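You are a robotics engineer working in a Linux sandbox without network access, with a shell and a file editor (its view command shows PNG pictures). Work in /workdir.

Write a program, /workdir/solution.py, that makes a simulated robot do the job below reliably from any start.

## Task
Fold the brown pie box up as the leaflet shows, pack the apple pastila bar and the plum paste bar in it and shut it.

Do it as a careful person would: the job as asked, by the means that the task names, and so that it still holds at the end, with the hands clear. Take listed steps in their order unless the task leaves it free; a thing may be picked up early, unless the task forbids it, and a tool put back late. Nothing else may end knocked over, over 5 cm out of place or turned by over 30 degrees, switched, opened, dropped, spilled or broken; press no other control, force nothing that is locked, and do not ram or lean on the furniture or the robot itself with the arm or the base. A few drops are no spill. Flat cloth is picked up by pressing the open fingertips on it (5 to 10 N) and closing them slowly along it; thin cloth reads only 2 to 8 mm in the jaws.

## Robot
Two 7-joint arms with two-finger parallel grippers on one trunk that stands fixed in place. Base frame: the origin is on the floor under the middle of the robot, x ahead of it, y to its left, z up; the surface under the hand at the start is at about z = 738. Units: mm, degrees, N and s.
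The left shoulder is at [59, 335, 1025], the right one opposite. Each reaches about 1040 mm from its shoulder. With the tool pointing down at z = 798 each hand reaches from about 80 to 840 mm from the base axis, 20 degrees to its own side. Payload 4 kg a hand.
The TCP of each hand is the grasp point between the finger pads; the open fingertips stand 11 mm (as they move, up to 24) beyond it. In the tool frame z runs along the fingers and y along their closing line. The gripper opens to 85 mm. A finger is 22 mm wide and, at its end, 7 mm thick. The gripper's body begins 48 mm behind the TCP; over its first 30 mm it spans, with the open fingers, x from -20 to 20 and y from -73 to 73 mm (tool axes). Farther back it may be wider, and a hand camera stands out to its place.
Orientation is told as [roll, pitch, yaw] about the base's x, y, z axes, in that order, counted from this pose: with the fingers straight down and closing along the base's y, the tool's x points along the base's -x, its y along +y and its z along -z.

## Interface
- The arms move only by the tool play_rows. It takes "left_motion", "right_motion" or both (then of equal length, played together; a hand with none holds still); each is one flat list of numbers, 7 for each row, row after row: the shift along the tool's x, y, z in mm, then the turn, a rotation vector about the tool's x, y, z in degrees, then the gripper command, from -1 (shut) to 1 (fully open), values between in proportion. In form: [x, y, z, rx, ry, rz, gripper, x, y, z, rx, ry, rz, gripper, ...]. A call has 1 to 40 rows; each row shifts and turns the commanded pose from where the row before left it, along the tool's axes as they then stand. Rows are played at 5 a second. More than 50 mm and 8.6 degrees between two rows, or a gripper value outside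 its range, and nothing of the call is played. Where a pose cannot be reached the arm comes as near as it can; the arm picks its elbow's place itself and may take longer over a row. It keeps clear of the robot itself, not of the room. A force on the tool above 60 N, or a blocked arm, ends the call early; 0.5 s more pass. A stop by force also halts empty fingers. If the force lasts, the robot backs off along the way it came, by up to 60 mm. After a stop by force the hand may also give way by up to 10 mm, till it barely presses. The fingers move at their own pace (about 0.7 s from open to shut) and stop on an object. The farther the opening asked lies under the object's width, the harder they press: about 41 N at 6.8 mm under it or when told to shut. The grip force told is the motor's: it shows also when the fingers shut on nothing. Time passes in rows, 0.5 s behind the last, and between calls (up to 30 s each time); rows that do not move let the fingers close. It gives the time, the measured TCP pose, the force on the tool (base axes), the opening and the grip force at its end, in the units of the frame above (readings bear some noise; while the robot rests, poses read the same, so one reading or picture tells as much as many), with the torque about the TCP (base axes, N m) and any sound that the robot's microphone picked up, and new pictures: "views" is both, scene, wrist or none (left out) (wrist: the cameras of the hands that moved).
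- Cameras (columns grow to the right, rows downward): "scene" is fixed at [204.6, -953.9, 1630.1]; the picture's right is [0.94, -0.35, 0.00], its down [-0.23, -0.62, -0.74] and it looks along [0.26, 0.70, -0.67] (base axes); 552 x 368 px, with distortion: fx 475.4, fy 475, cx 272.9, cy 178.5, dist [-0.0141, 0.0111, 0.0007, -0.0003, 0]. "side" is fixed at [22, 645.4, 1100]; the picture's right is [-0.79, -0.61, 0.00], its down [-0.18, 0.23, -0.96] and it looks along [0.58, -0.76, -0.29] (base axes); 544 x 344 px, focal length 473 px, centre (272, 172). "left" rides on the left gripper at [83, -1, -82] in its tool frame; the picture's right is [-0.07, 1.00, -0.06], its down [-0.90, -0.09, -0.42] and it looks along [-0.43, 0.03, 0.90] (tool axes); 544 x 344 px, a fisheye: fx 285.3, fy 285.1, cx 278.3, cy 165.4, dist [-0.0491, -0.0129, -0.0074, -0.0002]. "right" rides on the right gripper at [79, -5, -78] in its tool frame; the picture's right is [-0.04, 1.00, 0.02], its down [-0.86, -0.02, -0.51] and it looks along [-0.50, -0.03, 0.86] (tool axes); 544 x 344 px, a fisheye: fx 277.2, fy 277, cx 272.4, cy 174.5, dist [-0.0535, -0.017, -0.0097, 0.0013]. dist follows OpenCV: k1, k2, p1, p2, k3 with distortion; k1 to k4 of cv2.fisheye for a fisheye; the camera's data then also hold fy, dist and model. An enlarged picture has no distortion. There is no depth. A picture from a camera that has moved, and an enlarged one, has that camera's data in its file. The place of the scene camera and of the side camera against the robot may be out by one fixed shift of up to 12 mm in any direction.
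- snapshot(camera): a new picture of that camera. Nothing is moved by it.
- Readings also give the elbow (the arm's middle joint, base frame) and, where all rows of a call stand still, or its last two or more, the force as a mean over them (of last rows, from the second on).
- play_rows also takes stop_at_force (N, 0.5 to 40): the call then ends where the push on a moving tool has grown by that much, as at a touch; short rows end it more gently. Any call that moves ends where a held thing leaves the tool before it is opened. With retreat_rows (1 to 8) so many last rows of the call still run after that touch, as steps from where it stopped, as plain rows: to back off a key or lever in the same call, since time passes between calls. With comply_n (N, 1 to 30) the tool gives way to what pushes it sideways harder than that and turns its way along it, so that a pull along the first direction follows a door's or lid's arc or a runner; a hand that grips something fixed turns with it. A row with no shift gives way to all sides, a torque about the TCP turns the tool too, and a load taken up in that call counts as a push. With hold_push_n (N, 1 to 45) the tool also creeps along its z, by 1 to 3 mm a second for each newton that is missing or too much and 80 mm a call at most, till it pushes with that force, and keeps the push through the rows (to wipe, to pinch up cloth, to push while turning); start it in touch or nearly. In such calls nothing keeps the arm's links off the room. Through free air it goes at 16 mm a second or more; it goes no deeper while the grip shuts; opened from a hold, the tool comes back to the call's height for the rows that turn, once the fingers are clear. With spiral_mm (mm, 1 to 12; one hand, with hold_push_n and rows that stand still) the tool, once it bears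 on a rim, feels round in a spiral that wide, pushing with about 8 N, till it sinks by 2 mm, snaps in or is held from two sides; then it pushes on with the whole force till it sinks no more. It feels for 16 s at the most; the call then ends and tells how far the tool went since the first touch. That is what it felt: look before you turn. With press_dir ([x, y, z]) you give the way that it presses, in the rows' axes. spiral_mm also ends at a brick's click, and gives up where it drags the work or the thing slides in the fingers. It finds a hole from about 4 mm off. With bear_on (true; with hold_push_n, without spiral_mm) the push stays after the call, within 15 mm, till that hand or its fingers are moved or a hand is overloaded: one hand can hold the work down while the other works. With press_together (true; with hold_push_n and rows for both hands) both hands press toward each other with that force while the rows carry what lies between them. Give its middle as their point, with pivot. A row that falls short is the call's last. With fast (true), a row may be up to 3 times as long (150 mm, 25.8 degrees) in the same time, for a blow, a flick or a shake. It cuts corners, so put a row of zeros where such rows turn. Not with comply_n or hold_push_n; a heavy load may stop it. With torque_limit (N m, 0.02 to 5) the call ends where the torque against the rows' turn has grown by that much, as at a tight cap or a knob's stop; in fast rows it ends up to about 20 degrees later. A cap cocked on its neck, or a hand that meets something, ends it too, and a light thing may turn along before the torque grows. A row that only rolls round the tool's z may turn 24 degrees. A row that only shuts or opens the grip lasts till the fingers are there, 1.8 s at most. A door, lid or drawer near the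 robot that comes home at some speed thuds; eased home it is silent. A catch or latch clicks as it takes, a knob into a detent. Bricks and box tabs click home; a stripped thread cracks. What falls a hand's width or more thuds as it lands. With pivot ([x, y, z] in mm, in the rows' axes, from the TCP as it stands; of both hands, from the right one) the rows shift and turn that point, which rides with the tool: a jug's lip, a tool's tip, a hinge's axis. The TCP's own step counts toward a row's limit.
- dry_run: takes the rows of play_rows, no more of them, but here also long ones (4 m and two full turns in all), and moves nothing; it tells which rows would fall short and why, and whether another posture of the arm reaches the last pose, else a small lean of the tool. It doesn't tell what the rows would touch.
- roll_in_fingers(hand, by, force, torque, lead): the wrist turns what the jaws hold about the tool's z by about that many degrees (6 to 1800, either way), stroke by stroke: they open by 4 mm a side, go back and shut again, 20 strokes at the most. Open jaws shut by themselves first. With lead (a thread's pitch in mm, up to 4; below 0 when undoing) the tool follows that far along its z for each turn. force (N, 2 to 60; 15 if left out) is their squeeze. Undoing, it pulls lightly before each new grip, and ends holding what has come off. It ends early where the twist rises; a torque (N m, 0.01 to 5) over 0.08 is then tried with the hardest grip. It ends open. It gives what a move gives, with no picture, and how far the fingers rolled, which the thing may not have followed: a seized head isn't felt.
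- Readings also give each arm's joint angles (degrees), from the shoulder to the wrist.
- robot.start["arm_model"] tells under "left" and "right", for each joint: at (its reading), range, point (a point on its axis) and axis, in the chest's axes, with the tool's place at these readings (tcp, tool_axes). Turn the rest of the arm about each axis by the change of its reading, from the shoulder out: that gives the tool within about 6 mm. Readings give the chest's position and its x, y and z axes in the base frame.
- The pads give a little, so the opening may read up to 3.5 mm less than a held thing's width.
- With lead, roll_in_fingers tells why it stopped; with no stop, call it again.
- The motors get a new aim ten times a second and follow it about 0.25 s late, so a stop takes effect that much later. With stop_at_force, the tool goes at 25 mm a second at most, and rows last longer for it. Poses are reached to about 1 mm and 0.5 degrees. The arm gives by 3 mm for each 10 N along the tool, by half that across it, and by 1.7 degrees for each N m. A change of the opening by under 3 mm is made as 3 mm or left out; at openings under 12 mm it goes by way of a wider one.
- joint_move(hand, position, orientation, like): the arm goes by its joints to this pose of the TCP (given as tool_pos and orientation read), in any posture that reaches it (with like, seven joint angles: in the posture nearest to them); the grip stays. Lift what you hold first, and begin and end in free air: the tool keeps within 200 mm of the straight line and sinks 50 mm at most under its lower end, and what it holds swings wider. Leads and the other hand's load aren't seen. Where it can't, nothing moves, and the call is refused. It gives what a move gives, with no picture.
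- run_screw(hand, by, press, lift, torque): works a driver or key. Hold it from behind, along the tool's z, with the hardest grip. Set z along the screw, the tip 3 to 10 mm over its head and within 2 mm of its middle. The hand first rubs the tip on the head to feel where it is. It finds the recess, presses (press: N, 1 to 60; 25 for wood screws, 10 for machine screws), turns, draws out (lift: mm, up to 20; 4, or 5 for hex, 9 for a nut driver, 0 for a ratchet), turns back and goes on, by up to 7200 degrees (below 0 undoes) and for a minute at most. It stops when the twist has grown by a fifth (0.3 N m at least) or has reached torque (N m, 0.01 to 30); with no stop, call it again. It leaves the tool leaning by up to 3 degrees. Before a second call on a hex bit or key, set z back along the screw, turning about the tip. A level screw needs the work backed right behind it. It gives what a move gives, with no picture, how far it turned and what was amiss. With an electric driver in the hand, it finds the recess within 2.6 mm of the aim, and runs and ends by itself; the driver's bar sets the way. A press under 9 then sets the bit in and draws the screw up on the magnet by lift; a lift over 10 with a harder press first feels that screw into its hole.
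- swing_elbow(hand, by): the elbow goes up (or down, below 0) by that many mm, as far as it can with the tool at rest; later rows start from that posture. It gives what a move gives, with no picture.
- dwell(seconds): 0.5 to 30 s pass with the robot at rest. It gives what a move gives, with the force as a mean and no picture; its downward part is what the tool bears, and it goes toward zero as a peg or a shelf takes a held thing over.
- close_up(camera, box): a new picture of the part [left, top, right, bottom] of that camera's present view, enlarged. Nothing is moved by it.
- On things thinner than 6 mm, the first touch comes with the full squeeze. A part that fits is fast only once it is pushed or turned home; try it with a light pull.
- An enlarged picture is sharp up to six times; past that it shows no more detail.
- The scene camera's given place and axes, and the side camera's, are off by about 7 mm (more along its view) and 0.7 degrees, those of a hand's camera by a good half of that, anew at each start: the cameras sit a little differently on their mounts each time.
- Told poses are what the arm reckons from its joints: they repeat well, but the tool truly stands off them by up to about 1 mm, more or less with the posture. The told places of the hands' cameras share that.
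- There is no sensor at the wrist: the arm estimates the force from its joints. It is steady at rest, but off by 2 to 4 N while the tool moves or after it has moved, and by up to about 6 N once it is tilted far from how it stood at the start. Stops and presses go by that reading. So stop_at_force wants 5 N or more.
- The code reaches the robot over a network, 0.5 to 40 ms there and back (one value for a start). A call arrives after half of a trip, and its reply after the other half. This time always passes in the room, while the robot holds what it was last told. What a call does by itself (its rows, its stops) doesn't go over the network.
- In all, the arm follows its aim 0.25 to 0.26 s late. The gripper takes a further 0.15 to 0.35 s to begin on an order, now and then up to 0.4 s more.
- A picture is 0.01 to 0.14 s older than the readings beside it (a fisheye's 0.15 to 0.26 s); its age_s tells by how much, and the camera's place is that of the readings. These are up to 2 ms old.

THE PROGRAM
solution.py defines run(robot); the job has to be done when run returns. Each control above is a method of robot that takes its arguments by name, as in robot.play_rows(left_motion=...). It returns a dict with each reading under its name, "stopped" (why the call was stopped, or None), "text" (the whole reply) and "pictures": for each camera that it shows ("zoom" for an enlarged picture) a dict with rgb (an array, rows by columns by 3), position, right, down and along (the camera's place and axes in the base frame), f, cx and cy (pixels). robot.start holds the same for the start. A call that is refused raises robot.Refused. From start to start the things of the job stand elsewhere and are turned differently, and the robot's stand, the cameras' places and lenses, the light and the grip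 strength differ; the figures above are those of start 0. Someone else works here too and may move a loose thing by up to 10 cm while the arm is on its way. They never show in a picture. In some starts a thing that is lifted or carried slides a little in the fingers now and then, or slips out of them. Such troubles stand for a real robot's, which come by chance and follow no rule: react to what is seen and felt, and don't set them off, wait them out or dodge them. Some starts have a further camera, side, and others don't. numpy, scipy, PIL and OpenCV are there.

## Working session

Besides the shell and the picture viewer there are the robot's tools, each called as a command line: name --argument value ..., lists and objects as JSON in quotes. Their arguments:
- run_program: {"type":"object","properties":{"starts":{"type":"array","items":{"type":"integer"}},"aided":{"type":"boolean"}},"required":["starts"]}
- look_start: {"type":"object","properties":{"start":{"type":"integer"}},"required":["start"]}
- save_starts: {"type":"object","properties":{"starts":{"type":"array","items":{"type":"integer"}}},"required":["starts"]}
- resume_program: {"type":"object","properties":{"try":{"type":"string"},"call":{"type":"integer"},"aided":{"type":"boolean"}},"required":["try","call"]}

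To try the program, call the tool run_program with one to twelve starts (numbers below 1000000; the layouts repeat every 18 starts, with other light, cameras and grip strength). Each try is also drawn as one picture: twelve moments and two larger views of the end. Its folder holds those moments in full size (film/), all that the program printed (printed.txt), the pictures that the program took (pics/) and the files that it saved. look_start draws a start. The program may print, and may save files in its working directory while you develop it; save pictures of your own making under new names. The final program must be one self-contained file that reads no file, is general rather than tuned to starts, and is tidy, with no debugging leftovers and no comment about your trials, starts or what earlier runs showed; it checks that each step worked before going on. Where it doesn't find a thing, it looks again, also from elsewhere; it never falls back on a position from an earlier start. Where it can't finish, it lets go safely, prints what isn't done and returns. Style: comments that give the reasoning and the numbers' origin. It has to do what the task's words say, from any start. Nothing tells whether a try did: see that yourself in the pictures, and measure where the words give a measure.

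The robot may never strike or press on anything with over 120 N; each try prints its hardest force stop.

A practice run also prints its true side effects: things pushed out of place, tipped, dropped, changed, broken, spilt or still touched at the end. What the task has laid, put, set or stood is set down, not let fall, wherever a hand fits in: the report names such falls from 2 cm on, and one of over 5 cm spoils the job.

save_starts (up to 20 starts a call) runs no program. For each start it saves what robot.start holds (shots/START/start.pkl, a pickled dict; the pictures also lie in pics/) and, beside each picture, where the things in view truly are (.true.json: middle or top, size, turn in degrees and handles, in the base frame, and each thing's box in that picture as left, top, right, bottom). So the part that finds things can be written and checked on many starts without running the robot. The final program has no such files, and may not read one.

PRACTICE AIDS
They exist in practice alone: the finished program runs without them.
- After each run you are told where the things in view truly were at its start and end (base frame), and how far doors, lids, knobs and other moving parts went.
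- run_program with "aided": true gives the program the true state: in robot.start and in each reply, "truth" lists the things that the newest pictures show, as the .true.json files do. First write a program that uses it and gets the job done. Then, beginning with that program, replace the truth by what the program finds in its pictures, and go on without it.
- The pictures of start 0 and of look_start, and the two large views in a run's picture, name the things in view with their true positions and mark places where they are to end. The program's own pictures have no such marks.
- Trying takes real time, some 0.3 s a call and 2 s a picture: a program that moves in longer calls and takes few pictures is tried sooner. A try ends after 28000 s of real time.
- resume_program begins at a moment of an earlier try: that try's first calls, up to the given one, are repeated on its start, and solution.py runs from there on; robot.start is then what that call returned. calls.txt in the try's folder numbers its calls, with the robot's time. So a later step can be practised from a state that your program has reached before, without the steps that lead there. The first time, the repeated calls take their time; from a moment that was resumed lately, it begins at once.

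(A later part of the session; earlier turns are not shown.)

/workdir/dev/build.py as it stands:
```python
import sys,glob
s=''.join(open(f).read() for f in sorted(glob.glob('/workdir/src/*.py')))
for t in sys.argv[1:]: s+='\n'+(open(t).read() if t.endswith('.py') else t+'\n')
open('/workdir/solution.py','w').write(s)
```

```bash
cd /workdir && sed -n 1,420p src/c_job.py
```

```text
# ---------------------------------------------------------------------------- the job

EYE = vec(80, 0, -80)  # a hand's camera in its tool frame
PARKED = {"left": (430, 380, 1030), "right": (430, -480, 1030)}  # base frame
# The left hand works far from its shoulder; leaning toward the robot gives it reach.
UPRIGHT = tool(180, -12)
TILT = 28  # tipping the tray forward by this much makes room for a hand under the lid
TIPPING, LOWERING = np.linspace(0, TILT, 12), np.linspace(TILT, 0, 12)


def backward(angle):
    """The direction of a panel of the back wall's chain that is raised by this angle."""
    return vec(0, -cos(angle), sin(angle))


def forward(angle):
    """The direction of a panel of the front wall's chain that is raised by this angle."""
    return vec(0, cos(angle), sin(angle))


class Job(Arms):
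    def __init__(self, robot):
        super().__init__(robot)
        self.mounts = {hand: np.zeros(6) for hand in HANDS}
        self.blank = self.table = self.board = None
        self.carrying = False

    # ------------------------------------------------------------------------ looking

    def view_from(self, hand, *waypoints, **options):
        self.move(hand, *waypoints, views="wrist", **options)
        return View(self.reply["pictures"][hand], hand, self.mounts[hand])

    def look(self, hand, eye, axes):
        """A picture taken with the hand's camera at `eye`; the tool's axes are the base's."""
        axes = self.frame.axes.T @ axes
        waypoint = vec(*eye) - axes @ EYE, axes, self.opening[hand] if self.carrying else 85
        return self.view_from(hand, self.within_reach(hand, waypoint))

    def look_down(self, hand, eye):
        """The camera squints toward the fingers, so the hand leans back to look at the box."""
        return self.look(hand, eye, self.frame.axes @ tool(180, -18))

    def park(self, hand):
        self.move(hand, (self.frame.from_base(PARKED[hand]), self.frame.axes.T @ tool(180), 85))

    def match(self, view, lines, loose=True):
        """Moves the frame to where a picture shows the box's lines; says whether it shows them.

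        A loose box is also sought farther off, since someone may have moved it.
        """
        def refit(frame):
            return [fit([view], lambda: lines, frame, spans=spans)
                    for spans in ((4, 2.5), (12, 6, 3, 2.5))]

        fits = [(share, frame) for frame, _, share in refit(self.frame)
                if share > 0.5 and frame.near(self.frame, 20, 7)]
        if loose and not any(share > 0.75 for share, _ in fits):
            table = self.frame.origin[2]
            plan = Plan(self.frame.origin, (320, 520), table + lines[0][5], 3)
            yaws = self.frame.yaw + np.arange(-44, 45, 2)
            # Other things have straight edges too, so a far match has to be a better one.
            fits += [(share, frame) for _, (x, y, yaw) in search(view, plan, [lines], yaws, 4)
                     for frame, _, share in refit(Frame(x, y, table, yaw))
                     if share > 0.65 and frame.near(self.frame, 220, 50)]
        if fits:
            self.frame = max(fits, key=lambda result: result[0])[1]
        return bool(fits)

    def locate(self, hand, lines, eye):
        """Finds the box again, looking from up to three places; gives the picture that shows it."""
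        for shift in (0, 0, 0), (-40, 30 * SIGN[hand], 80), (40, 0, 140):
            view = self.look_down(hand, vec(*eye) + shift)
            if self.match(view, lines):
                return view
        raise Unfinished("the box can't be found again")

    def locate_lid(self):
        self.locate("right", self.blank.lines("lid"), (10, -self.blank.front - 70, 300))

    def survey(self):
        """Finds the blank, its sizes, the table's height and the room around it."""
        self.unwind("left", (vec(*PARKED["left"]), tool(180), 85))
        self.unwind("right", (vec(440, -300, 1100), tool(180), 85))
        for eye in (550, -220, 1280), (540, -30, 1280), (500, -400, 1280), (640, -200, 1230):
            views = [self.look("right", eye, tool(180, -24))]
            frame, sizes, share = find_blank(views[0], 738)
            if share > 0.5:
                break
        else:
            raise Unfinished("the flat box can't be found")
        # Pictures with the cameras turned different ways tell how they sit on their mounts.
        self.frame = frame
        views += [self.look("right", (0, -50, 330), tool(270, 0, -15)),
                  self.look("right", (0, 0, 330), tool(100, 0, 15)),
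                  self.look("right", (0, -60, 390), frame.axes @ tool(180, -17))]
        self.park("right")
        views += [self.look("left", (0, 120, 330), tool(260)),
                  self.look("left", (0, 60, 300), frame.axes @ tool(180, -20)),
                  self.look("left", (0, 70, 230), tool(110, -8, 22))]
        self.park("left")
        self.move("right", tip((0, 0, 200), tool(180), 0), tip((0, 0, 35), tool(180), 0))
        frame = frame.moved(z=self.feel("right", 60) - 3)
        self.move("right", self.shifted("right", (0, 0, 80)))
        frame, sizes, _ = fit(views[3:4], blank_lines, frame, sizes, (14, 8, 4))
        frame, sizes, share = fit(views, blank_lines, frame, sizes, (14, 10, 6, 4, 2.5, 2.5), True)
        if share < 0.6:
            raise Unfinished("the pictures of the flat box don't agree")
        self.frame, self.blank = frame, Blank(*sizes)
        self.table = Table(views, frame, self.blank)
        self.board = frame.origin + (30, 370, 0)  # where the search for the bars begins

    # ------------------------------------------------------------------------ the tray

    def place_blank(self):
        """Slides the blank to where both hands can work round it, and pins it there."""
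        blank, outer = self.blank, self.blank.side + self.blank.height + 15
        spots = rim_spots(blank.footprint(0), 12, -25)
        # The fingers that lift the walls come down on the table beside them.
        fingers = [(outer, -22, 28, 0), (-outer, -22, 28, 8), (0, blank.front_end + 15, 28, 8)]
        wrists = [("right", blank.side + 55, blank.front + 35, 410), ("right", outer, -22, 433),
                  ("right", -outer, -22, 333), ("left", -70, blank.front, 400),
                  ("left", 20, blank.front_end + 145, 365)]
        goal = self.table.best_place(self.frame, spots + fingers, wrists, (540, -210, -12))
        for slack in 1, 1, 1, 2, 3, 4:
            self.locate("right", blank.lines("front", "sides", "lid"), (10, -60, 340))
            if self.frame.near(goal, 10 * slack, 3.5 * slack):
                self.park("right")
                if self.pin_with_left((0, blank.front - 33)):
                    return
                self.park("left")
                continue
            self.slide_blank(self.table.way(self.frame, goal, spots))
        raise Unfinished("the flat box can't be slid into reach")

    def slide_blank(self, way):
        """Rubber holds card better than the table does, so two fingers take the blank along."""
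        def finger(hand, z):
            """Each hand leans toward its shoulder, and so stands on a corner of its fingertips."""
            y = SIGN[hand] * self.blank.front + (20 if hand == "left" else -130)
            lean = way[len(way) // 2].from_base(SHOULDER[hand])[:2] - (0, y)
            axes = tool(180, *lean * (22 if hand == "left" else 12) / np.linalg.norm(lean))
            return tip((0, y, z + abs(axes[2, :2]) @ (8, 5)), axes, 0)

        for hand in "right", "left":
            self.move(hand, finger(hand, 90), finger(hand, 8))
        # These depths bend each arm as far as about 10 N do.
        pressed = {"left": finger("left", -4), "right": finger("right", -1)}
        self.follow({hand: self.route(hand, [pressed[hand]], 3)
                     + [self.carried(pressed[hand], frame) for frame in way] for hand in HANDS})
        self.frame = way[-1]
        self.follow({hand: self.route(hand, [finger(hand, 90)], 10) for hand in HANDS})
        self.park("left")

    def carried(self, waypoint, frame):
        """Where a hand that holds the box must go to bring the box to `frame`."""
        position, axes, opening = waypoint
        return (self.frame.from_base(frame.to_base(position)),
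                about_z(frame.yaw - self.frame.yaw) @ axes, opening)

    def pin_with_left(self, spot):
        """Pins the card, leaning out of the right hand's way; lets go if it isn't on the spot."""
        self.hold("left", spot, tool(180, 0, 30))
        self.locate_lid()
        if np.linalg.norm(self.tip_at("left")[:2] - spot) < 14 and self.force("left")[2] > 25:
            return True
        self.release("left")
        return False

    def lift_edge(self, hand, crease, outward, length, axes, angle):
        """Starts a flat panel's crease; says whether the panel came along.

        The shut fingers stand on the table and push on the panel's cut edge, toward the crease.
        Friction then carries the edge up with them as they swing about the crease.
        """
        crease, outward = vec(*crease), vec(*outward)
        back = (0, -7 * np.sign(outward @ axes[:, 1]))

        def at(out, z):
            return tip(crease + outward * out + (0, 0, z), axes, 0, back)

        def reached():
            point = self.tip_at(hand, back) - crease
            return point @ outward, point[2]

        self.move(hand, at(length + 9, 100), at(length + 9, 9))
        self.stroke(hand, at(length + 9, -2), step=3, rest=1)
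        table = reached()[1]
        self.stroke(hand, at(length - 8, table - 2), step=3, rest=1)
        radius = reached()[0]
        swing = [at(length - 8 + radius * (cos(a) - 1), table + radius * sin(a))
                 for a in (0, 0, *range(0, angle + 1, 3))]
        self.follow({hand: swing}, hold_push_n=11, press_dir=(-outward @ axes).tolist())
        out, z = reached()
        self.move(hand, at(length + 14, table + 22), step=6)
        return np.hypot(out, z - table) > length - 8

    def fold_side(self, side):
        """Folds a side wall (-1 the near one) right over, so that it springs back to upright."""
        height, axes = self.blank.height, tool(90)
        crease = vec(side * self.blank.side, self.blank.front - 105, 0)

        def at(out, z):
            return tip(crease + (side * out, 0, z), axes, 0, (0, 7 * side))

        def behind(*angles):
            return [at((height - 12) * cos(a) + 1.5 * sin(a),
                       (height - 12) * sin(a) + 1.5 * (1 - cos(a))) for a in angles]

        for _ in range(3):
            if self.lift_edge("right", crease, (side, 0, 0), height, axes, 36):
                break
            self.move("right", self.shifted("right", (0, 0, 80)))
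            self.locate_lid()
        else:
            raise Unfinished("a side wall can't be lifted")
        # The edge now stands clear of the table, and the step on a finger's back takes it higher.
        self.stroke("right", at(height + 6, 2), at(height - 6, 2),
                    *[at(height * cos(a) - 5, height * sin(a) - 7) for a in range(10, 61, 5)])
        self.stroke("right", at(height + 9, 20), at(height + 9, 3), at(height - 2, 3),
                    at(0.69 * height, 0.34 * height), at(0.38 * height, 0.59 * height),
                    at(6, height - 16), *behind(*range(100, 151, 10)))
        # From 140 degrees on the ears bear on the table and bend back, which takes force.
        self.follow({"right": behind(154, 158, 162, 165, *[168] * 9)}, hold_push_n=30)
        folded = self.tip_at("right")[2] > 8
        self.move("right", *behind(160, 140, 120, 100, 80), at(25, 100), step=10)
        if not folded:
            raise Unfinished("a side wall slipped from the finger")
        self.locate_lid()

    def fold_ear(self, side, end):
        """Pinches an ear of an upright side wall (end 1 is the front) and turns it inward."""
        height, way = self.blank.height, side * end
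        up = vec(side * sin(4), 0, cos(4))
        foot = vec(side * self.blank.side, end * self.blank.ear_crease, 1.5)

        def at(angle, z, opening):
            swing = turn(up, way * angle)
            return tip(foot + up * z + swing @ (0, 40 * end, 0),
                       swing @ tool(180 - 90 * way, 4 * side), opening)

        low, high = height - 28, height + 30
        # Folding the side wall has left the ear bent outward by 20 to 40 degrees.
        for first in -26, -50, 5:
            self.move("right", at(first, high, 60))
            self.stroke("right", at(first, low, 60), step=15)
            self.follow({"right": [at(first, low, opening) for opening in (40, 24, 12, 0, 0, 0)]})
            if self.has_card("right"):
                break
            self.stroke("right", at(first, low, 30), at(first, high, 30), step=15)
        else:
            raise Unfinished("an ear can't be pinched")
        angles = [*steps(first, 150, 25), *[150] * 26, *steps(150, 90, 8)]
        self.follow({"right": [at(angle, low, 0) for angle in angles]})
        held = self.has_card("right")
        self.jaws("right", 28)
        self.move("right", at(90, high, 28), step=15)
        if not held:
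            raise Unfinished("an ear slipped from the fingers")

    def fold_sides(self):
        for side in -1, 1:
            self.fold_side(side)

    def fold_ears(self):
        for side in 1, -1:
            self.fold_ear(side, -1)
        # The front ears swing through the place where the left hand holds the floor.
        self.release("left")
        for _ in range(3):
            self.locate_lid()
            if self.pin_with_left((20, self.blank.front_end - 20)):
                break
        else:
            raise Unfinished("the box can't be held down")
        for side in -1, 1:
            self.fold_ear(side, 1)

    def raise_front(self):
        """Creases the top of the front wall, and then its foot, while the right hand holds."""
        front, height = self.blank.front, self.blank.height
        self.hold("right", (0, 52 - front), tool(90, 0, -27))
        self.release("left")
        crease, lines = vec(0, front + height + 3.5, 0), self.blank.lines("front")
        for _ in range(3):
            self.match(self.look_down("left", (20, front + height + 20, 230)), lines, loose=False)
            if self.lift_edge("left", crease, (0, 1, 0), height + 0.5, UPRIGHT, 45):
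                break
        else:
            raise Unfinished("the inner wall can't be lifted")

        def pad(out, z, axes=tool(180, -12, 10), opening=70):
            return tip(crease + (0, out, z), axes, opening, (0, -opening / 2))

        def pinch(angle, opening):
            top = height * forward(angle) + 7 * forward(45 + angle / 2)  # the top is 7 mm wide
            return tip(top + (0, front, 0.62 * height), UPRIGHT, opening)

        # The outer finger's pad scoops the inner wall up till it stands between the jaws.
        self.move("left", pad(height + 10, 30))
        self.stroke("left", pad(height + 10, 1.5), step=10)
        self.stroke("left", *[pad((height - 3) * cos(a), 1.5 + (height - 1) * (sin(a) - sin(8)))
                              for a in range(8, 60, 5)],
                    pad(14, 0.72 * height), pad(4, 0.72 * height), step=5)
        closing = [pad(4, 0.72 * height, UPRIGHT, opening) for opening in range(66, 0, -9)]
        self.stroke("left", *closing, pinch(0, 0), step=20, rest=3)
        if not self.has_card("left"):
            raise Unfinished("the inner wall can't be pinched")
        self.stroke("left", *[pinch(angle, 0) for angle in range(5, 61, 5)], rest=20)
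        self.stroke("left", *[pinch(angle, 0) for angle in range(55, 34, -5)])
        self.jaws("left", 50)
        self.move("left", self.shifted("left", (0, 10, 55)), step=15)

    def roll_inner_wall(self):
        """Rolls the inner wall over the front ears; ends with all three layers pinched."""
        height = self.blank.height
        # The hand works toward the near end of the wall, to leave the far end to the other one.
        foot = vec(42 - self.blank.side, self.blank.front, 0)

        def inner_finger(point, lean, opening):
            return tip(foot + point, tool(180, -20, lean), opening, (0, opening / 2))

        def rolled(wall, roll, lean):
            """The inner finger bears on the inner wall; late on, the outer one backs the front."""
            point = ((0, 0, 3.5) + height * forward(wall) + 7 * forward(wall + roll / 2)
                     + (height - 16) * forward(wall + roll) + 1.5 * forward(wall + roll - 90))
            span = (point @ forward(wall + 90) + 2.5) / cos(lean + wall - 90)
            return inner_finger(point, lean, span if roll > 110 else 70)

        self.move("left", inner_finger((0, 1.9 * height, 2.2 * height), 10, 70),
                  inner_finger((0, 1.9 * height, 1.2 * height), 10, 70), step=15)
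        self.stroke("left", *[rolled(*state) for state in (
            (45, 35, 10), (70, 50, 15), (78, 80, 25), (80, 105, 25), (82, 120, 22), (85, 135, 14),
            (88, 150, 6), (90, 158, 0))], step=4)
        # The tabs now scrape over the floor. They jam if pushed down, so the hand lifts a little.
        for opening, rise in (13, 1), (8, 1), (0, 1), (0, 3), (0, 6), (0, 9):
            z = self.tip_at("left")[2] + rise
            self.stroke("left", tip(foot + (0, -3.5, z), tool(180, -20), opening), rest=3)
            if self.width("left") < 11:
                break
        if not 8 < self.width("left") < 11:  # three layers of card
            raise Unfinished("the inner wall doesn't lie against the ears")

    def lock_tabs(self):
        """The left hand keeps the tabs over their slots while the right one presses them home."""
        blank = self.blank
        self.stroke("left", self.measured("left"))
        self.release("right", 90)
        spot, axes = (blank.side - 22, blank.front - 5), tool(90, 8, -30)
        self.move("right", tip((spot[0], spot[1] - 50, blank.height + 45), axes, 0),
                  tip((*spot, blank.height + 12), axes, 0, (7, 0)))
        # A hard pinch would hold the inner wall up by friction.
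        self.jaws("left", self.width("left") - 0.8)
        for force in 32, 45, 45:
            self.press("right", force, 12)
            if self.heard.count("click") >= 2:
                break
            self.jaws("left", self.jaws("left", 0) - 0.8)
        else:
            raise Unfinished("the inner wall's tabs haven't clicked home")
        # The slots hold the tabs now, so the jaws can let the wall sink its last millimetre.
        self.jaws("left", 14)
        self.press("right", 28, 8)
        self.jaws("left", 0)
        self.release("right", 25)
        self.move("right", self.shifted("right", (0, -120, 30)))

    # ------------------------------------------------------------------------ the lid

    def lid_point(self, wall, lid, along):
        """A point in the lid's middle plane, with the back wall and the lid folded so far."""
        return (vec(0, -self.blank.front, 1.5) + self.blank.height * backward(wall)
                + along * backward(wall + lid))

    def tipped(self, waypoint, angle):
        """A waypoint that goes with the tray as that tips about its front edge."""
        edge, swing = vec(0, self.blank.front + 1.5, 0), about_x(-angle)
        return edge + swing @ (waypoint[0] - edge), swing @ waypoint[1], waypoint[2]

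    def tip_tray(self, grip, tilts, waypoints=None):
        """The left hand tips the tray, while the right one may keep to waypoints on it."""
        paths = {"left": [self.tipped(grip, tilt) for tilt in tilts]}
        if waypoints:
            paths["right"] = [self.tipped(*pair) for pair in zip(waypoints, tilts)]
        self.follow(paths)

    def wing_grip(self, side, wall, angle, opening, away=0):
        """The jaws astride a wing, coming along its crease from the lid's free end."""
        swing = turn(backward(wall), side * angle)
        crease = self.lid_point(wall, 0, self.blank.lid - 42 + away)
        return tip(crease + (side * self.blank.wing_crease, 0, 0) + swing @ (side * 27, 0, 0),
                   swing @ about_x(90 - wall) @ tool(180), opening)

    def flap_grip(self, wall, angle, opening, away=0):
        point = (self.lid_point(wall, 0, self.blank.lid)
                 + (self.blank.flap - 24 + away) * backward(wall + angle))
        return tip(point, about_x(90 - wall - angle) @ tool(180), opening)

    def lid_push(self, wall, lid, part, into=0, tilt=0):
        """The shut fingers on the lid's outer face, `part` of its length from its crease."""
        angle = wall + lid
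        point = self.lid_point(wall, lid, part * self.blank.lid)
        point += (into - 1.5) * backward(angle + 90)
        point[1] += np.clip(lid / 25, 0, 2)  # keeps the back wall pressed against the ears
        return tip(point, about_x(max(104 - angle, 35 + tilt)) @ tool(270), 0,
                   (11 if angle + tilt < 145 else -11, 0))

    def place_tray(self):
        """Slides the tray, held by its front wall, to where the lid has room."""
        blank, grip = self.blank, self.commanded("left")
        tray, wings = (blank.side + 3, blank.back_end, blank.front + 3), blank.footprint(0)[2]
        spots = rim_spots([tray, wings], 30, 0)
        wrists = [("right", 0, blank.back_end - 230, 400), ("left", -70, blank.front - 110, 400)]
        goal = self.table.best_place(self.frame, spots + [(0, blank.front + 50, 45, 0)], wrists,
                                     (540, -130, -14))
        way = self.table.way(self.frame, goal, spots)
        self.stroke("left", *[self.carried(grip, frame) for frame in way], step=12, rest=2)
        self.frame = goal
```

```bash
cd /workdir && sed -n 421,812p src/c_job.py
```

```text
        self.locate_lid()

    def crease_lid(self):
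        """Creases the back wall, the wings and the flap while the left hand holds the tray."""
        blank, grip = self.blank, self.commanded("left")
        sag = 34  # where the creased back wall stays under the lid's weight

        def tipped_wing(*state):
            return self.tipped(self.wing_grip(*state), TILT)

        def pinch(place, away, what):
            self.move("right", place(85, away), step=25)
            self.stroke("right", place(85, 0), step=25)
            self.follow({"right": [place(opening, 0) for opening in (60, 30, 0, 0, 0)]})
            if not self.has_card("right"):
                raise Unfinished(what + " can't be pinched")

        def unpinch(opening, what):
            if not self.has_card("right"):
                raise Unfinished(what + " slipped from the fingers")
            self.jaws("right", opening)

        self.move("right", tip((-110, blank.back_end - 35, 260), tool(180, 0, -62), 85))
        self.tip_tray(grip, TIPPING)
        pinch(lambda *jaws: tipped_wing(-1, -3, 0, *jaws), 110, "the lid")
        self.tip_tray(grip, LOWERING, [self.wing_grip(-1, wall, 0, 0) for wall in TIPPING])
        self.follow({"right": [self.wing_grip(-1, wall, 0, 0) for wall in steps(TILT, 88, 12)]})
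        self.tip_tray(grip, TIPPING,
                      [self.wing_grip(-1, wall, 0, 0) for wall in np.linspace(88, sag, 12)])
        for side in -1, 1:
            if side == 1:
                pinch(lambda *jaws: tipped_wing(1, sag, 0, *jaws), 110, "a wing")
            self.follow({"right": [tipped_wing(side, sag, angle, 0) for angle in
                                   (*steps(0, 102, 14), *[102] * 18, *steps(102, 56, 7))]})
            unpinch(40, "a wing")
            self.move("right", tipped_wing(side, sag, 56, 40, 110), step=25)
        # The flap is left half creased: springing against the front wall, it holds the lid shut.
        pinch(lambda *jaws: self.tipped(self.flap_grip(sag, 0, *jaws), TILT), 45, "the flap")
        states = steps((TILT, sag, 0), (0, 1, 100), 20)
        self.tip_tray(grip, states[:, 0], [self.flap_grip(*state, 0) for state in states[:, 1:]])
        self.follow({"right": [self.flap_grip(1, angle, 0)
                               for angle in (*[100] * 12, *steps(100, 55, 7))]})
        unpinch(24, "the flap")
        self.move("right", self.flap_grip(1, 55, 24, 70), step=20)

    def square_wing(self, side):
        """Lays a wing flat on the lid, from where it springs back to square."""
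        crease = self.lid_point(0, 0, 78) + (side * self.blank.wing_crease, 0, 0)
        radius, give = self.blank.wing - 12, 17  # the lid swings aside by `give` under the push

        def pad(out, z):
            return tip(crease + (side * out, 0, z), tool(90), 36, (0, -18 * side))

        def arc(*angles):
            return [pad(radius * cos(a) - give, radius * sin(a)) for a in angles]

        self.move("right", pad(radius + 10, 85))
        self.stroke("right", pad(radius + 10, radius - 5), step=15)
        self.stroke("right", pad(radius - 8, radius - 5), pad(4, radius),
                    *arc(90, 110, 130, 150, 170), pad(-radius - give, -1), step=5, rest=6)
        self.stroke("right", *arc(150, 120), pad(0, radius), pad(16, radius), step=8)
        self.move("right", pad(16, 85))

    def wing_stands(self, view, side):
        """Whether a wing's edge is over its crease. Half folded, it shows 25 mm farther out."""
        blank, offsets = self.blank, np.arange(-15, 36)
        points = [[self.lid_point(0, 0, along) + (side * (blank.wing_crease + out), 0, blank.wing)
                   for along in np.arange(55, blank.lid - 25)] for out in offsets]
        return offsets[find_cut_edge(view, self.frame.to_base(points))] < 13

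    def square_wings(self):
        sides = [1, -1]
        for x in 12, -15, 30:
            for side in sides:
                self.square_wing(side)
            view = self.look_down("right", self.lid_point(0, 0, 70) + (x, 0, 280))
            sides = [side for side in sides if not self.wing_stands(view, side)]
            if not sides:
                return
        raise Unfinished("a wing doesn't stand up")

    def raise_back(self):
        """Creases the back wall for good and leaves the lid leaning open."""
        blank, grip = self.blank, self.commanded("left")
        position, axes, _ = under = self.tipped(self.lid_push(-2, 0, 0.46, -14, TILT), TILT)
        self.move("right", tip((-40, blank.back_end - 10, 130), tool(180, -10, -35), 0),
                  (position - (0.54 * blank.lid + blank.flap + 8) * axes[:, 2], axes, 0))
        self.tip_tray(grip, TIPPING)
        self.stroke("right", under, self.tipped(self.lid_push(0, 0, 0.46, 0, TILT), TILT), step=20)
        self.tip_tray(grip, LOWERING, [
            self.lid_push(1.2 * (TILT - tilt), 0.3 * (TILT - tilt), 0.46, 0, tilt)
            for tilt in LOWERING])
        upright = 90, 22, 0.48
        states = [*steps((1.2 * TILT, 0.3 * TILT, 0.46), upright, 16), *[upright] * 24,
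                  *steps(upright, (24, 4, 0.48), 16)]
        self.follow({"right": [self.lid_push(*state) for state in states]})
        # The wall springs back to about 40 degrees, which shows the print on the lid's outside.
        lid = [self.lid_point(40, 7, blank.lid / 2 + along) for along in range(-60, 60)]
        face = self.frame.to_base(np.array(lid)[:, None] + [(x, 0, 0) for x in range(-60, 60)])
        if find_apple(self.view_from("right", self.behind_lid()), face) is None:
            raise Unfinished("the back wall doesn't stay up")
        self.jaws("left", 30)
        self.move("left", self.shifted("left", (0, 0, 90)), step=20)

    def behind_lid(self):
        position, axes, opening = self.lid_push(24, 4, 0.48)
        return position + 150 * backward(30), axes, opening

    def locate_tray(self):
        return self.locate("left", self.blank.rim(), (0, 20, 270))

    # ------------------------------------------------------------------------ the bars

    def sight(self, name, view):
        """The Bar of that name, if the picture shows it.

        Of its two ways round, that one is taken whose X points away from the left shoulder.
        """
        clues = view, BARS[name], self.frame.origin[2]
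        bar = find_label(*clues) or find_wrapper(*clues)
        if bar is None:
            return None
        out = bar.origin - SHOULDER["left"]
        middle = (np.degrees(np.arctan2(out[1], out[0])) * 3 + self.frame.yaw) / 4
        return Bar(bar.origin, (bar.yaw - middle + 90) % 180 + middle - 90, bar.up, bar.width)

    def seek(self, name, bar=None):
        """Looks round for a bar, unless it has been sighted, and then at it from close by."""
        board = self.frame.from_base(self.board)
        eyes = [board + (*shift, 380)
                for shift in ((0, 0), (150, 0), (-130, 0), (0, 200), (0, -150))]
        for eye in eyes + [vec(20, 60, 330)] + eyes[:1]:
            bar = bar or self.sight(name, self.look("left", eye, tool(180, -24)))
            if bar:
                eye = self.frame.from_base(bar.to_base((0, 0, 110) + UPRIGHT @ EYE))
                bar = self.sight(name, self.look("left", eye, bar.axes @ UPRIGHT))
            if bar:
                return bar
        raise Unfinished(f"the {name} can't be found")

    def leans(self, bar):
        """How far the left hand must lean along a bar, and at need across it, to get at it."""
        x, y, _ = self.frame.from_base(bar.origin) - (0, self.blank.front - 3, 0)
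        if abs(x) < self.blank.side + 20 and abs(y) < 62:  # the knuckles would meet the front wall
            return -12, 18 * np.sign(y * cos(bar.yaw - self.frame.yaw))
        shoulder = bar.from_base(SHOULDER["left"])
        for along, across in (12, 0), (22, 0), (22, 3), (22, 6), (25, 10), (28, 15):
            leans = -along, across * np.sign(shoulder[1])
            if np.linalg.norm((0, 0, 70) - WRIST * tool(180, *leans)[:, 2] - shoulder) < 718:
                break
        return leans

    def astride(self, place, leans, rise, opening):
        """The jaws across a bar whose top is at `place`, their tips `rise` over it."""
        axes = about_z(place.yaw - self.frame.yaw) @ tool(180, *leans)
        point = self.frame.from_base(place.origin) + (0, 0, rise)
        return tip(point, axes, BAR_WIDTH)[0], axes, opening

    def grip_gently(self, width):
        """Closes on a bar with about 2 N, twice what holds it; gives that opening, or None.

        Jaws that are stopped over a millimetre short of their aim squeeze with 20 N, which
        dents the paste. They make no change under 3 mm, so each step starts from wider.
        """
        for opening in np.arange(width + 1, width - 4, -0.25):
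            self.follow({"left": [self.shifted("left", opening=width + 6.2)] * 4
                         + [self.shifted("left", opening=opening)] * 6})
            if self.grip("left") >= 1.8:
                return opening
        return None

    def holds_bar(self):
        """The grip's reading scatters by 0.3 N, so a low one is taken several times."""
        forces = [self.grip("left")]
        while np.mean(forces) < 1.4 and len(forces) < 5:
            self.stroke("left", self.commanded("left"))
            forces.append(self.grip("left"))
        return np.mean(forces) > 0.7

    def level_bar(self, bar):
        """Draws a fallen bar that leans on something downhill, till it lies flat."""
        def at(way, rise):
            place = bar.moved(y=way * np.sign(bar.up @ bar.axes[:, 1]))
            return self.astride(place, self.leans(bar), rise, bar.width + 20)

        self.move("left", at(-4, 60), at(-4, 15))
        if self.lower("left", at(-4, -11)):
            self.lower("left", at(38, -11))
        self.move("left", self.shifted("left", (0, 0, 60)), step=15)

    def pick_bar(self, name, bar, leans):
        """Grips a bar if it still lies there; gives the opening that holds it, or None."""
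        def at(rise, play):
            return self.astride(place, leans, rise, bar.width + play)

        place = bar
        place = self.sight(name, self.view_from("left", at(70, 12), at(25, 12)))
        if not (place and place.near(bar, 8, 4)):
            return None
        # Only the thin fingertips fit beside the other bar with room to spare. They centre
        # the bar before the fingers go deeper.
        if not self.lower("left", at(-4.5, 12)):
            return None
        if leans[1]:
            # Jaws that lean across the bar meet only its edges. They swing upright while
            # they draw it to where they can stand so.
            self.lower("left", at(-11, 8))
            place = place.moved(y=np.clip(WRIST * sin(leans[1]), -40, 40))
            leans = leans[0], 0
            self.stroke("left", at(-11, 8), step=4)
        self.jaws("left", bar.width + 3)
        self.lower("left", at(-14, 3))
        return self.grip_gently(bar.width)

    def lay_bar(self, bar, lean, opening, y):
        """Carries the gripped bar low over the front wall; says whether it was set down."""
        def at(y, z):
            """The bar across the tray's middle line, with its underside at the height z."""
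            return self.astride(self.frame.moved(y=y, z=z + bar.height), (lean, 0), -14, opening)

        def raised(z):
            return vec(*start[:2], at(0, z)[0][2]), axes, opening

        start, axes, _ = self.commanded("left")
        before_wall, low, high = self.blank.front + 50, 40, self.blank.height + 14
        if start[1] > before_wall + 20:
            way = [raised(low), at(before_wall, low), at(before_wall - 15, high)]
        else:
            way = [raised(high)]
        view = self.view_from("left", *way, at(y, high), step=20)
        if not self.holds_bar():
            return False
        if fit([view], self.blank.rim, self.frame, spans=(4, 2.5))[2] < 0.45:
            self.locate_tray()  # it has been moved
            self.move("left", at(y, high), step=20)
        # The bar may have slid down in the jaws, and then meets the floor early.
        self.stroke("left", at(y, 19), step=12)
        self.lower("left", at(y, 3.5), 5)
        return self.holds_bar()

    def lies_well(self, bar, y):
        """Whether a bar lies level across the tray, from Y = y on, and out of the wings' way."""
        spot = self.frame.from_base(bar.origin)
        return (abs(spot[0]) < max(4, self.blank.wing_crease - 7 - BAR_LENGTH / 2)
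                and y - 7 < spot[1] < self.blank.front and abs(spot[2] - 3 - bar.height) < 9
                and abs(sin(bar.yaw - self.frame.yaw)) < sin(7) and bar.up[2] > cos(12))

    def pack(self, name, y):
        """Lays a bar across the tray at Y = y. One that slips out is sought and taken anew."""
        self.locate_tray()
        bar = None
        for _ in range(8):
            bar = self.seek(name, bar)
            if abs(bar.up @ bar.axes[:, 1]) > sin(12):
                self.level_bar(bar)
                continue
            leans = self.leans(bar)
            opening = self.pick_bar(name, bar, leans)
            self.carrying = opening is not None
            slipped = self.carrying and not self.lay_bar(bar, leans[0], opening, y)
            self.carrying = False
            self.jaws("left", max(bar.width + 4, self.opening["left"]))
            self.move("left", self.within_reach("left", self.shifted("left", (0, 0, 70))), step=15)
            bar = self.sight(name, self.locate_tray())
            if bar and not slipped and self.lies_well(bar, y):
                return
        raise Unfinished(f"the {name} can't be laid in the box")

    def pack_apple_bar(self):
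        """The knuckles don't fit next to the front wall, so this bar is pushed there."""
        front = self.blank.front
        self.pack("apple pastila bar", front - 72)

        def behind_bar(y, z):
            return tip((0, y - BAR_WIDTH / 2, z), tool(270, -8), 40, (11, 0))

        self.move("left", behind_bar(front - 81, 90))
        self.stroke("left", behind_bar(front - 81, 12), step=15)
        self.stroke("left", behind_bar(front - 38, 12), behind_bar(front - 46, 12), step=4)
        self.move("left", behind_bar(front - 46, 100), step=20)

    def pack_plum_bar(self):
        front = self.blank.front
        self.pack("plum paste bar", min(front - 100, -20))

    # ------------------------------------------------------------------------ shutting

    def shut(self):
        """The right hand pushes the lid over while the left one tucks the flap in."""
        blank, front = self.blank, self.blank.front
        self.locate_tray()
        fence, horn = tool(90, 0, 55), tool(90, -12, 8)
        # The back wall is stiffer than the light tray's hold on the table: fence the tray in.
        self.move("left", tip((0, front + 40, 100), fence, 60),
                  tip((0, front + 14, 0.6 * blank.height), fence, 60, (11, 0)))
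        self.stroke("left", tip((0, front + 3, 0.6 * blank.height), fence, 60, (11, 0)))
        # At these angles of the lid, the flap's edge is 20 mm over the rim and 16 mm under it.
        ajar, entered = np.degrees(np.arccos((blank.flap + vec(20, -16)) / blank.lid))

        def push(wall, lid, into=0):
            return self.lid_push(wall, lid, np.interp(lid, (10, 60, 90), (0.46, 0.52, 0.6)), into)

        def flap_edge(lid, angle):
            return (self.lid_point(90, lid, blank.lid) + (0, 2, 0)
                    + blank.flap * backward(90 + lid + angle) + 1.5 * backward(lid + angle))

        def tuck(point):
            return tip(point, horn, 24, (11, 0))

        self.move("right", self.behind_lid(), self.lid_push(24, 4, 0.48))
        # The back wall has to stand before the lid bends far, or the wings meet the back ears.
        self.stroke("right", *[push(*state) for state in (
            (45, 10), (65, 15), (90, 25), (90, 45), (90, ajar))], step=5)
        self.move("left", tip((0, front + 60, 50), fence, 24),
                  tuck(flap_edge(ajar, 40) + (0, 20, -18)), step=20)
        self.stroke("left", *[tuck(flap_edge(ajar, angle) + (0, -2.5, -18))
                              for angle in steps(30, 102, 7)], step=4)
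        z, lids = flap_edge(ajar, 102)[2] - 18, steps(ajar, entered, 10)
        edges = [min(flap_edge(lid, 102)[1], front - 11) for lid in lids]
        self.follow({"left": [tuck((0, y, z)) for y in edges],
                     "right": [push(90, lid) for lid in lids]})
        self.move("left", tuck((0, front + 5, z + 5)), tuck((0, front + 60, z + 30)), step=8)
        self.stroke("right", push(90, 82), step=3)
        # Held down for some seconds, the lid's crease loses most of its spring.
        for depth in 1.5, 3, 4.5:
            self.stroke("right", push(90, 90), push(90, 90, depth), step=3, rest=30)
            self.move("right", push(90, 90, -5), push(90, 90, -150), step=10)
            self.park("right")
            self.robot.dwell(seconds=3)
            gap = self.lid_gap()
            self.park("left")
            if gap < 4:
                return
            self.move("right", push(90, 90, -150), push(90, 90, -min(gap, 80) - 15))
        raise Unfinished("the lid doesn't stay down")

    def lid_gap(self):
        """How far the lid's middle stands over the rim, by the parallax of its red apple."""
        views = [self.look("left", (-20, y, 270), self.frame.axes @ tool(180, -22))
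                 for y in (0, 130)]
        top = self.frame.origin[2] + self.blank.height + 3
        lid = Plan(self.frame.origin, (60, 60), top, 1)
        apples = [find_apple(view, lid.points) for view in views]
        if any(apple is None for apple in apples):
            return np.inf
        eyes = [view.pose()[0] for view in views]
        rays = np.subtract(apples, eyes)
        parts = np.linalg.lstsq(np.c_[rays[0], -rays[1]], eyes[1] - eyes[0], rcond=None)[0]
        return (eyes[0] + parts[0] * rays[0])[2] - top

    def let_go(self):
        """Frees both hands from whatever they hold, and lifts them clear."""
        for hand in reversed(HANDS):
            try:
                if hand in self.bearing:
                    self.release(hand)
                if hand == "left" and self.carrying:
                    self.lower(hand, self.shifted(hand, (0, 0, 8 - self.tip_at(hand)[2])), 5)
                self.jaws(hand, min(85, self.width(hand) + 10))
                self.move(hand, self.shifted(hand, -60 * self.commanded(hand)[1][:, 2]), step=15)
            except (Unfinished, self.robot.Refused) as trouble:
                print(f"The {hand} hand can't be lifted clear: {trouble}")


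STEPS = [(Job.survey, "find the flat box"),
         (Job.place_blank, "hold it down"),
         (Job.fold_sides, "fold the side walls"),
         (Job.fold_ears, "fold the ears"),
         (Job.raise_front, "raise the front wall"),
         (Job.roll_inner_wall, "roll the inner wall over"),
         (Job.lock_tabs, "lock its tabs"),
         (Job.place_tray, "make room for the lid"),
         (Job.crease_lid, "crease the lid"),
         (Job.square_wings, "fold the wings"),
         (Job.raise_back, "raise the back wall"),
         (Job.pack_apple_bar, "pack the apple pastila bar"),
         (Job.pack_plum_bar, "pack the plum paste bar"),
         (Job.shut, "shut the box")]


def run(robot):
    job = Job(robot)
    for index, (step, _) in enumerate(STEPS):
        try:
            step(job)
        except (Unfinished, robot.Refused) as trouble:
            job.let_go()
            print(f"Stopped: {trouble}. Not done:", ", ".join(name for _, name in STEPS[index:]))
            return
    print("The box is folded, packed and shut.")
```

```bash
cd /workdir && python3 dev/build.py && python3 - <<'E'
import ast,re
s=open('solution.py').read()
t=ast.parse(s)
names=[n.name for n in ast.walk(t) if isinstance(n,(ast.FunctionDef,ast.ClassDef))]
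for n in set(names):
    if len(re.findall(r'\b'+n+r'\b',s))<2 and n not in('run','__init__'): print('unused',n)
for n in t.body:
    if isinstance(n,ast.Assign):
        for x in ast.walk(n.targets[0]):
            if isinstance(x,ast.Name) and len(re.findall(r'\b'+x.id+r'\b',s))<2: print('unused',x.id)
print(len(s.splitlines()), 'truth' in s, 'open(' in s, 'pickle' in s)
E
```

```text
1532 False False False
```

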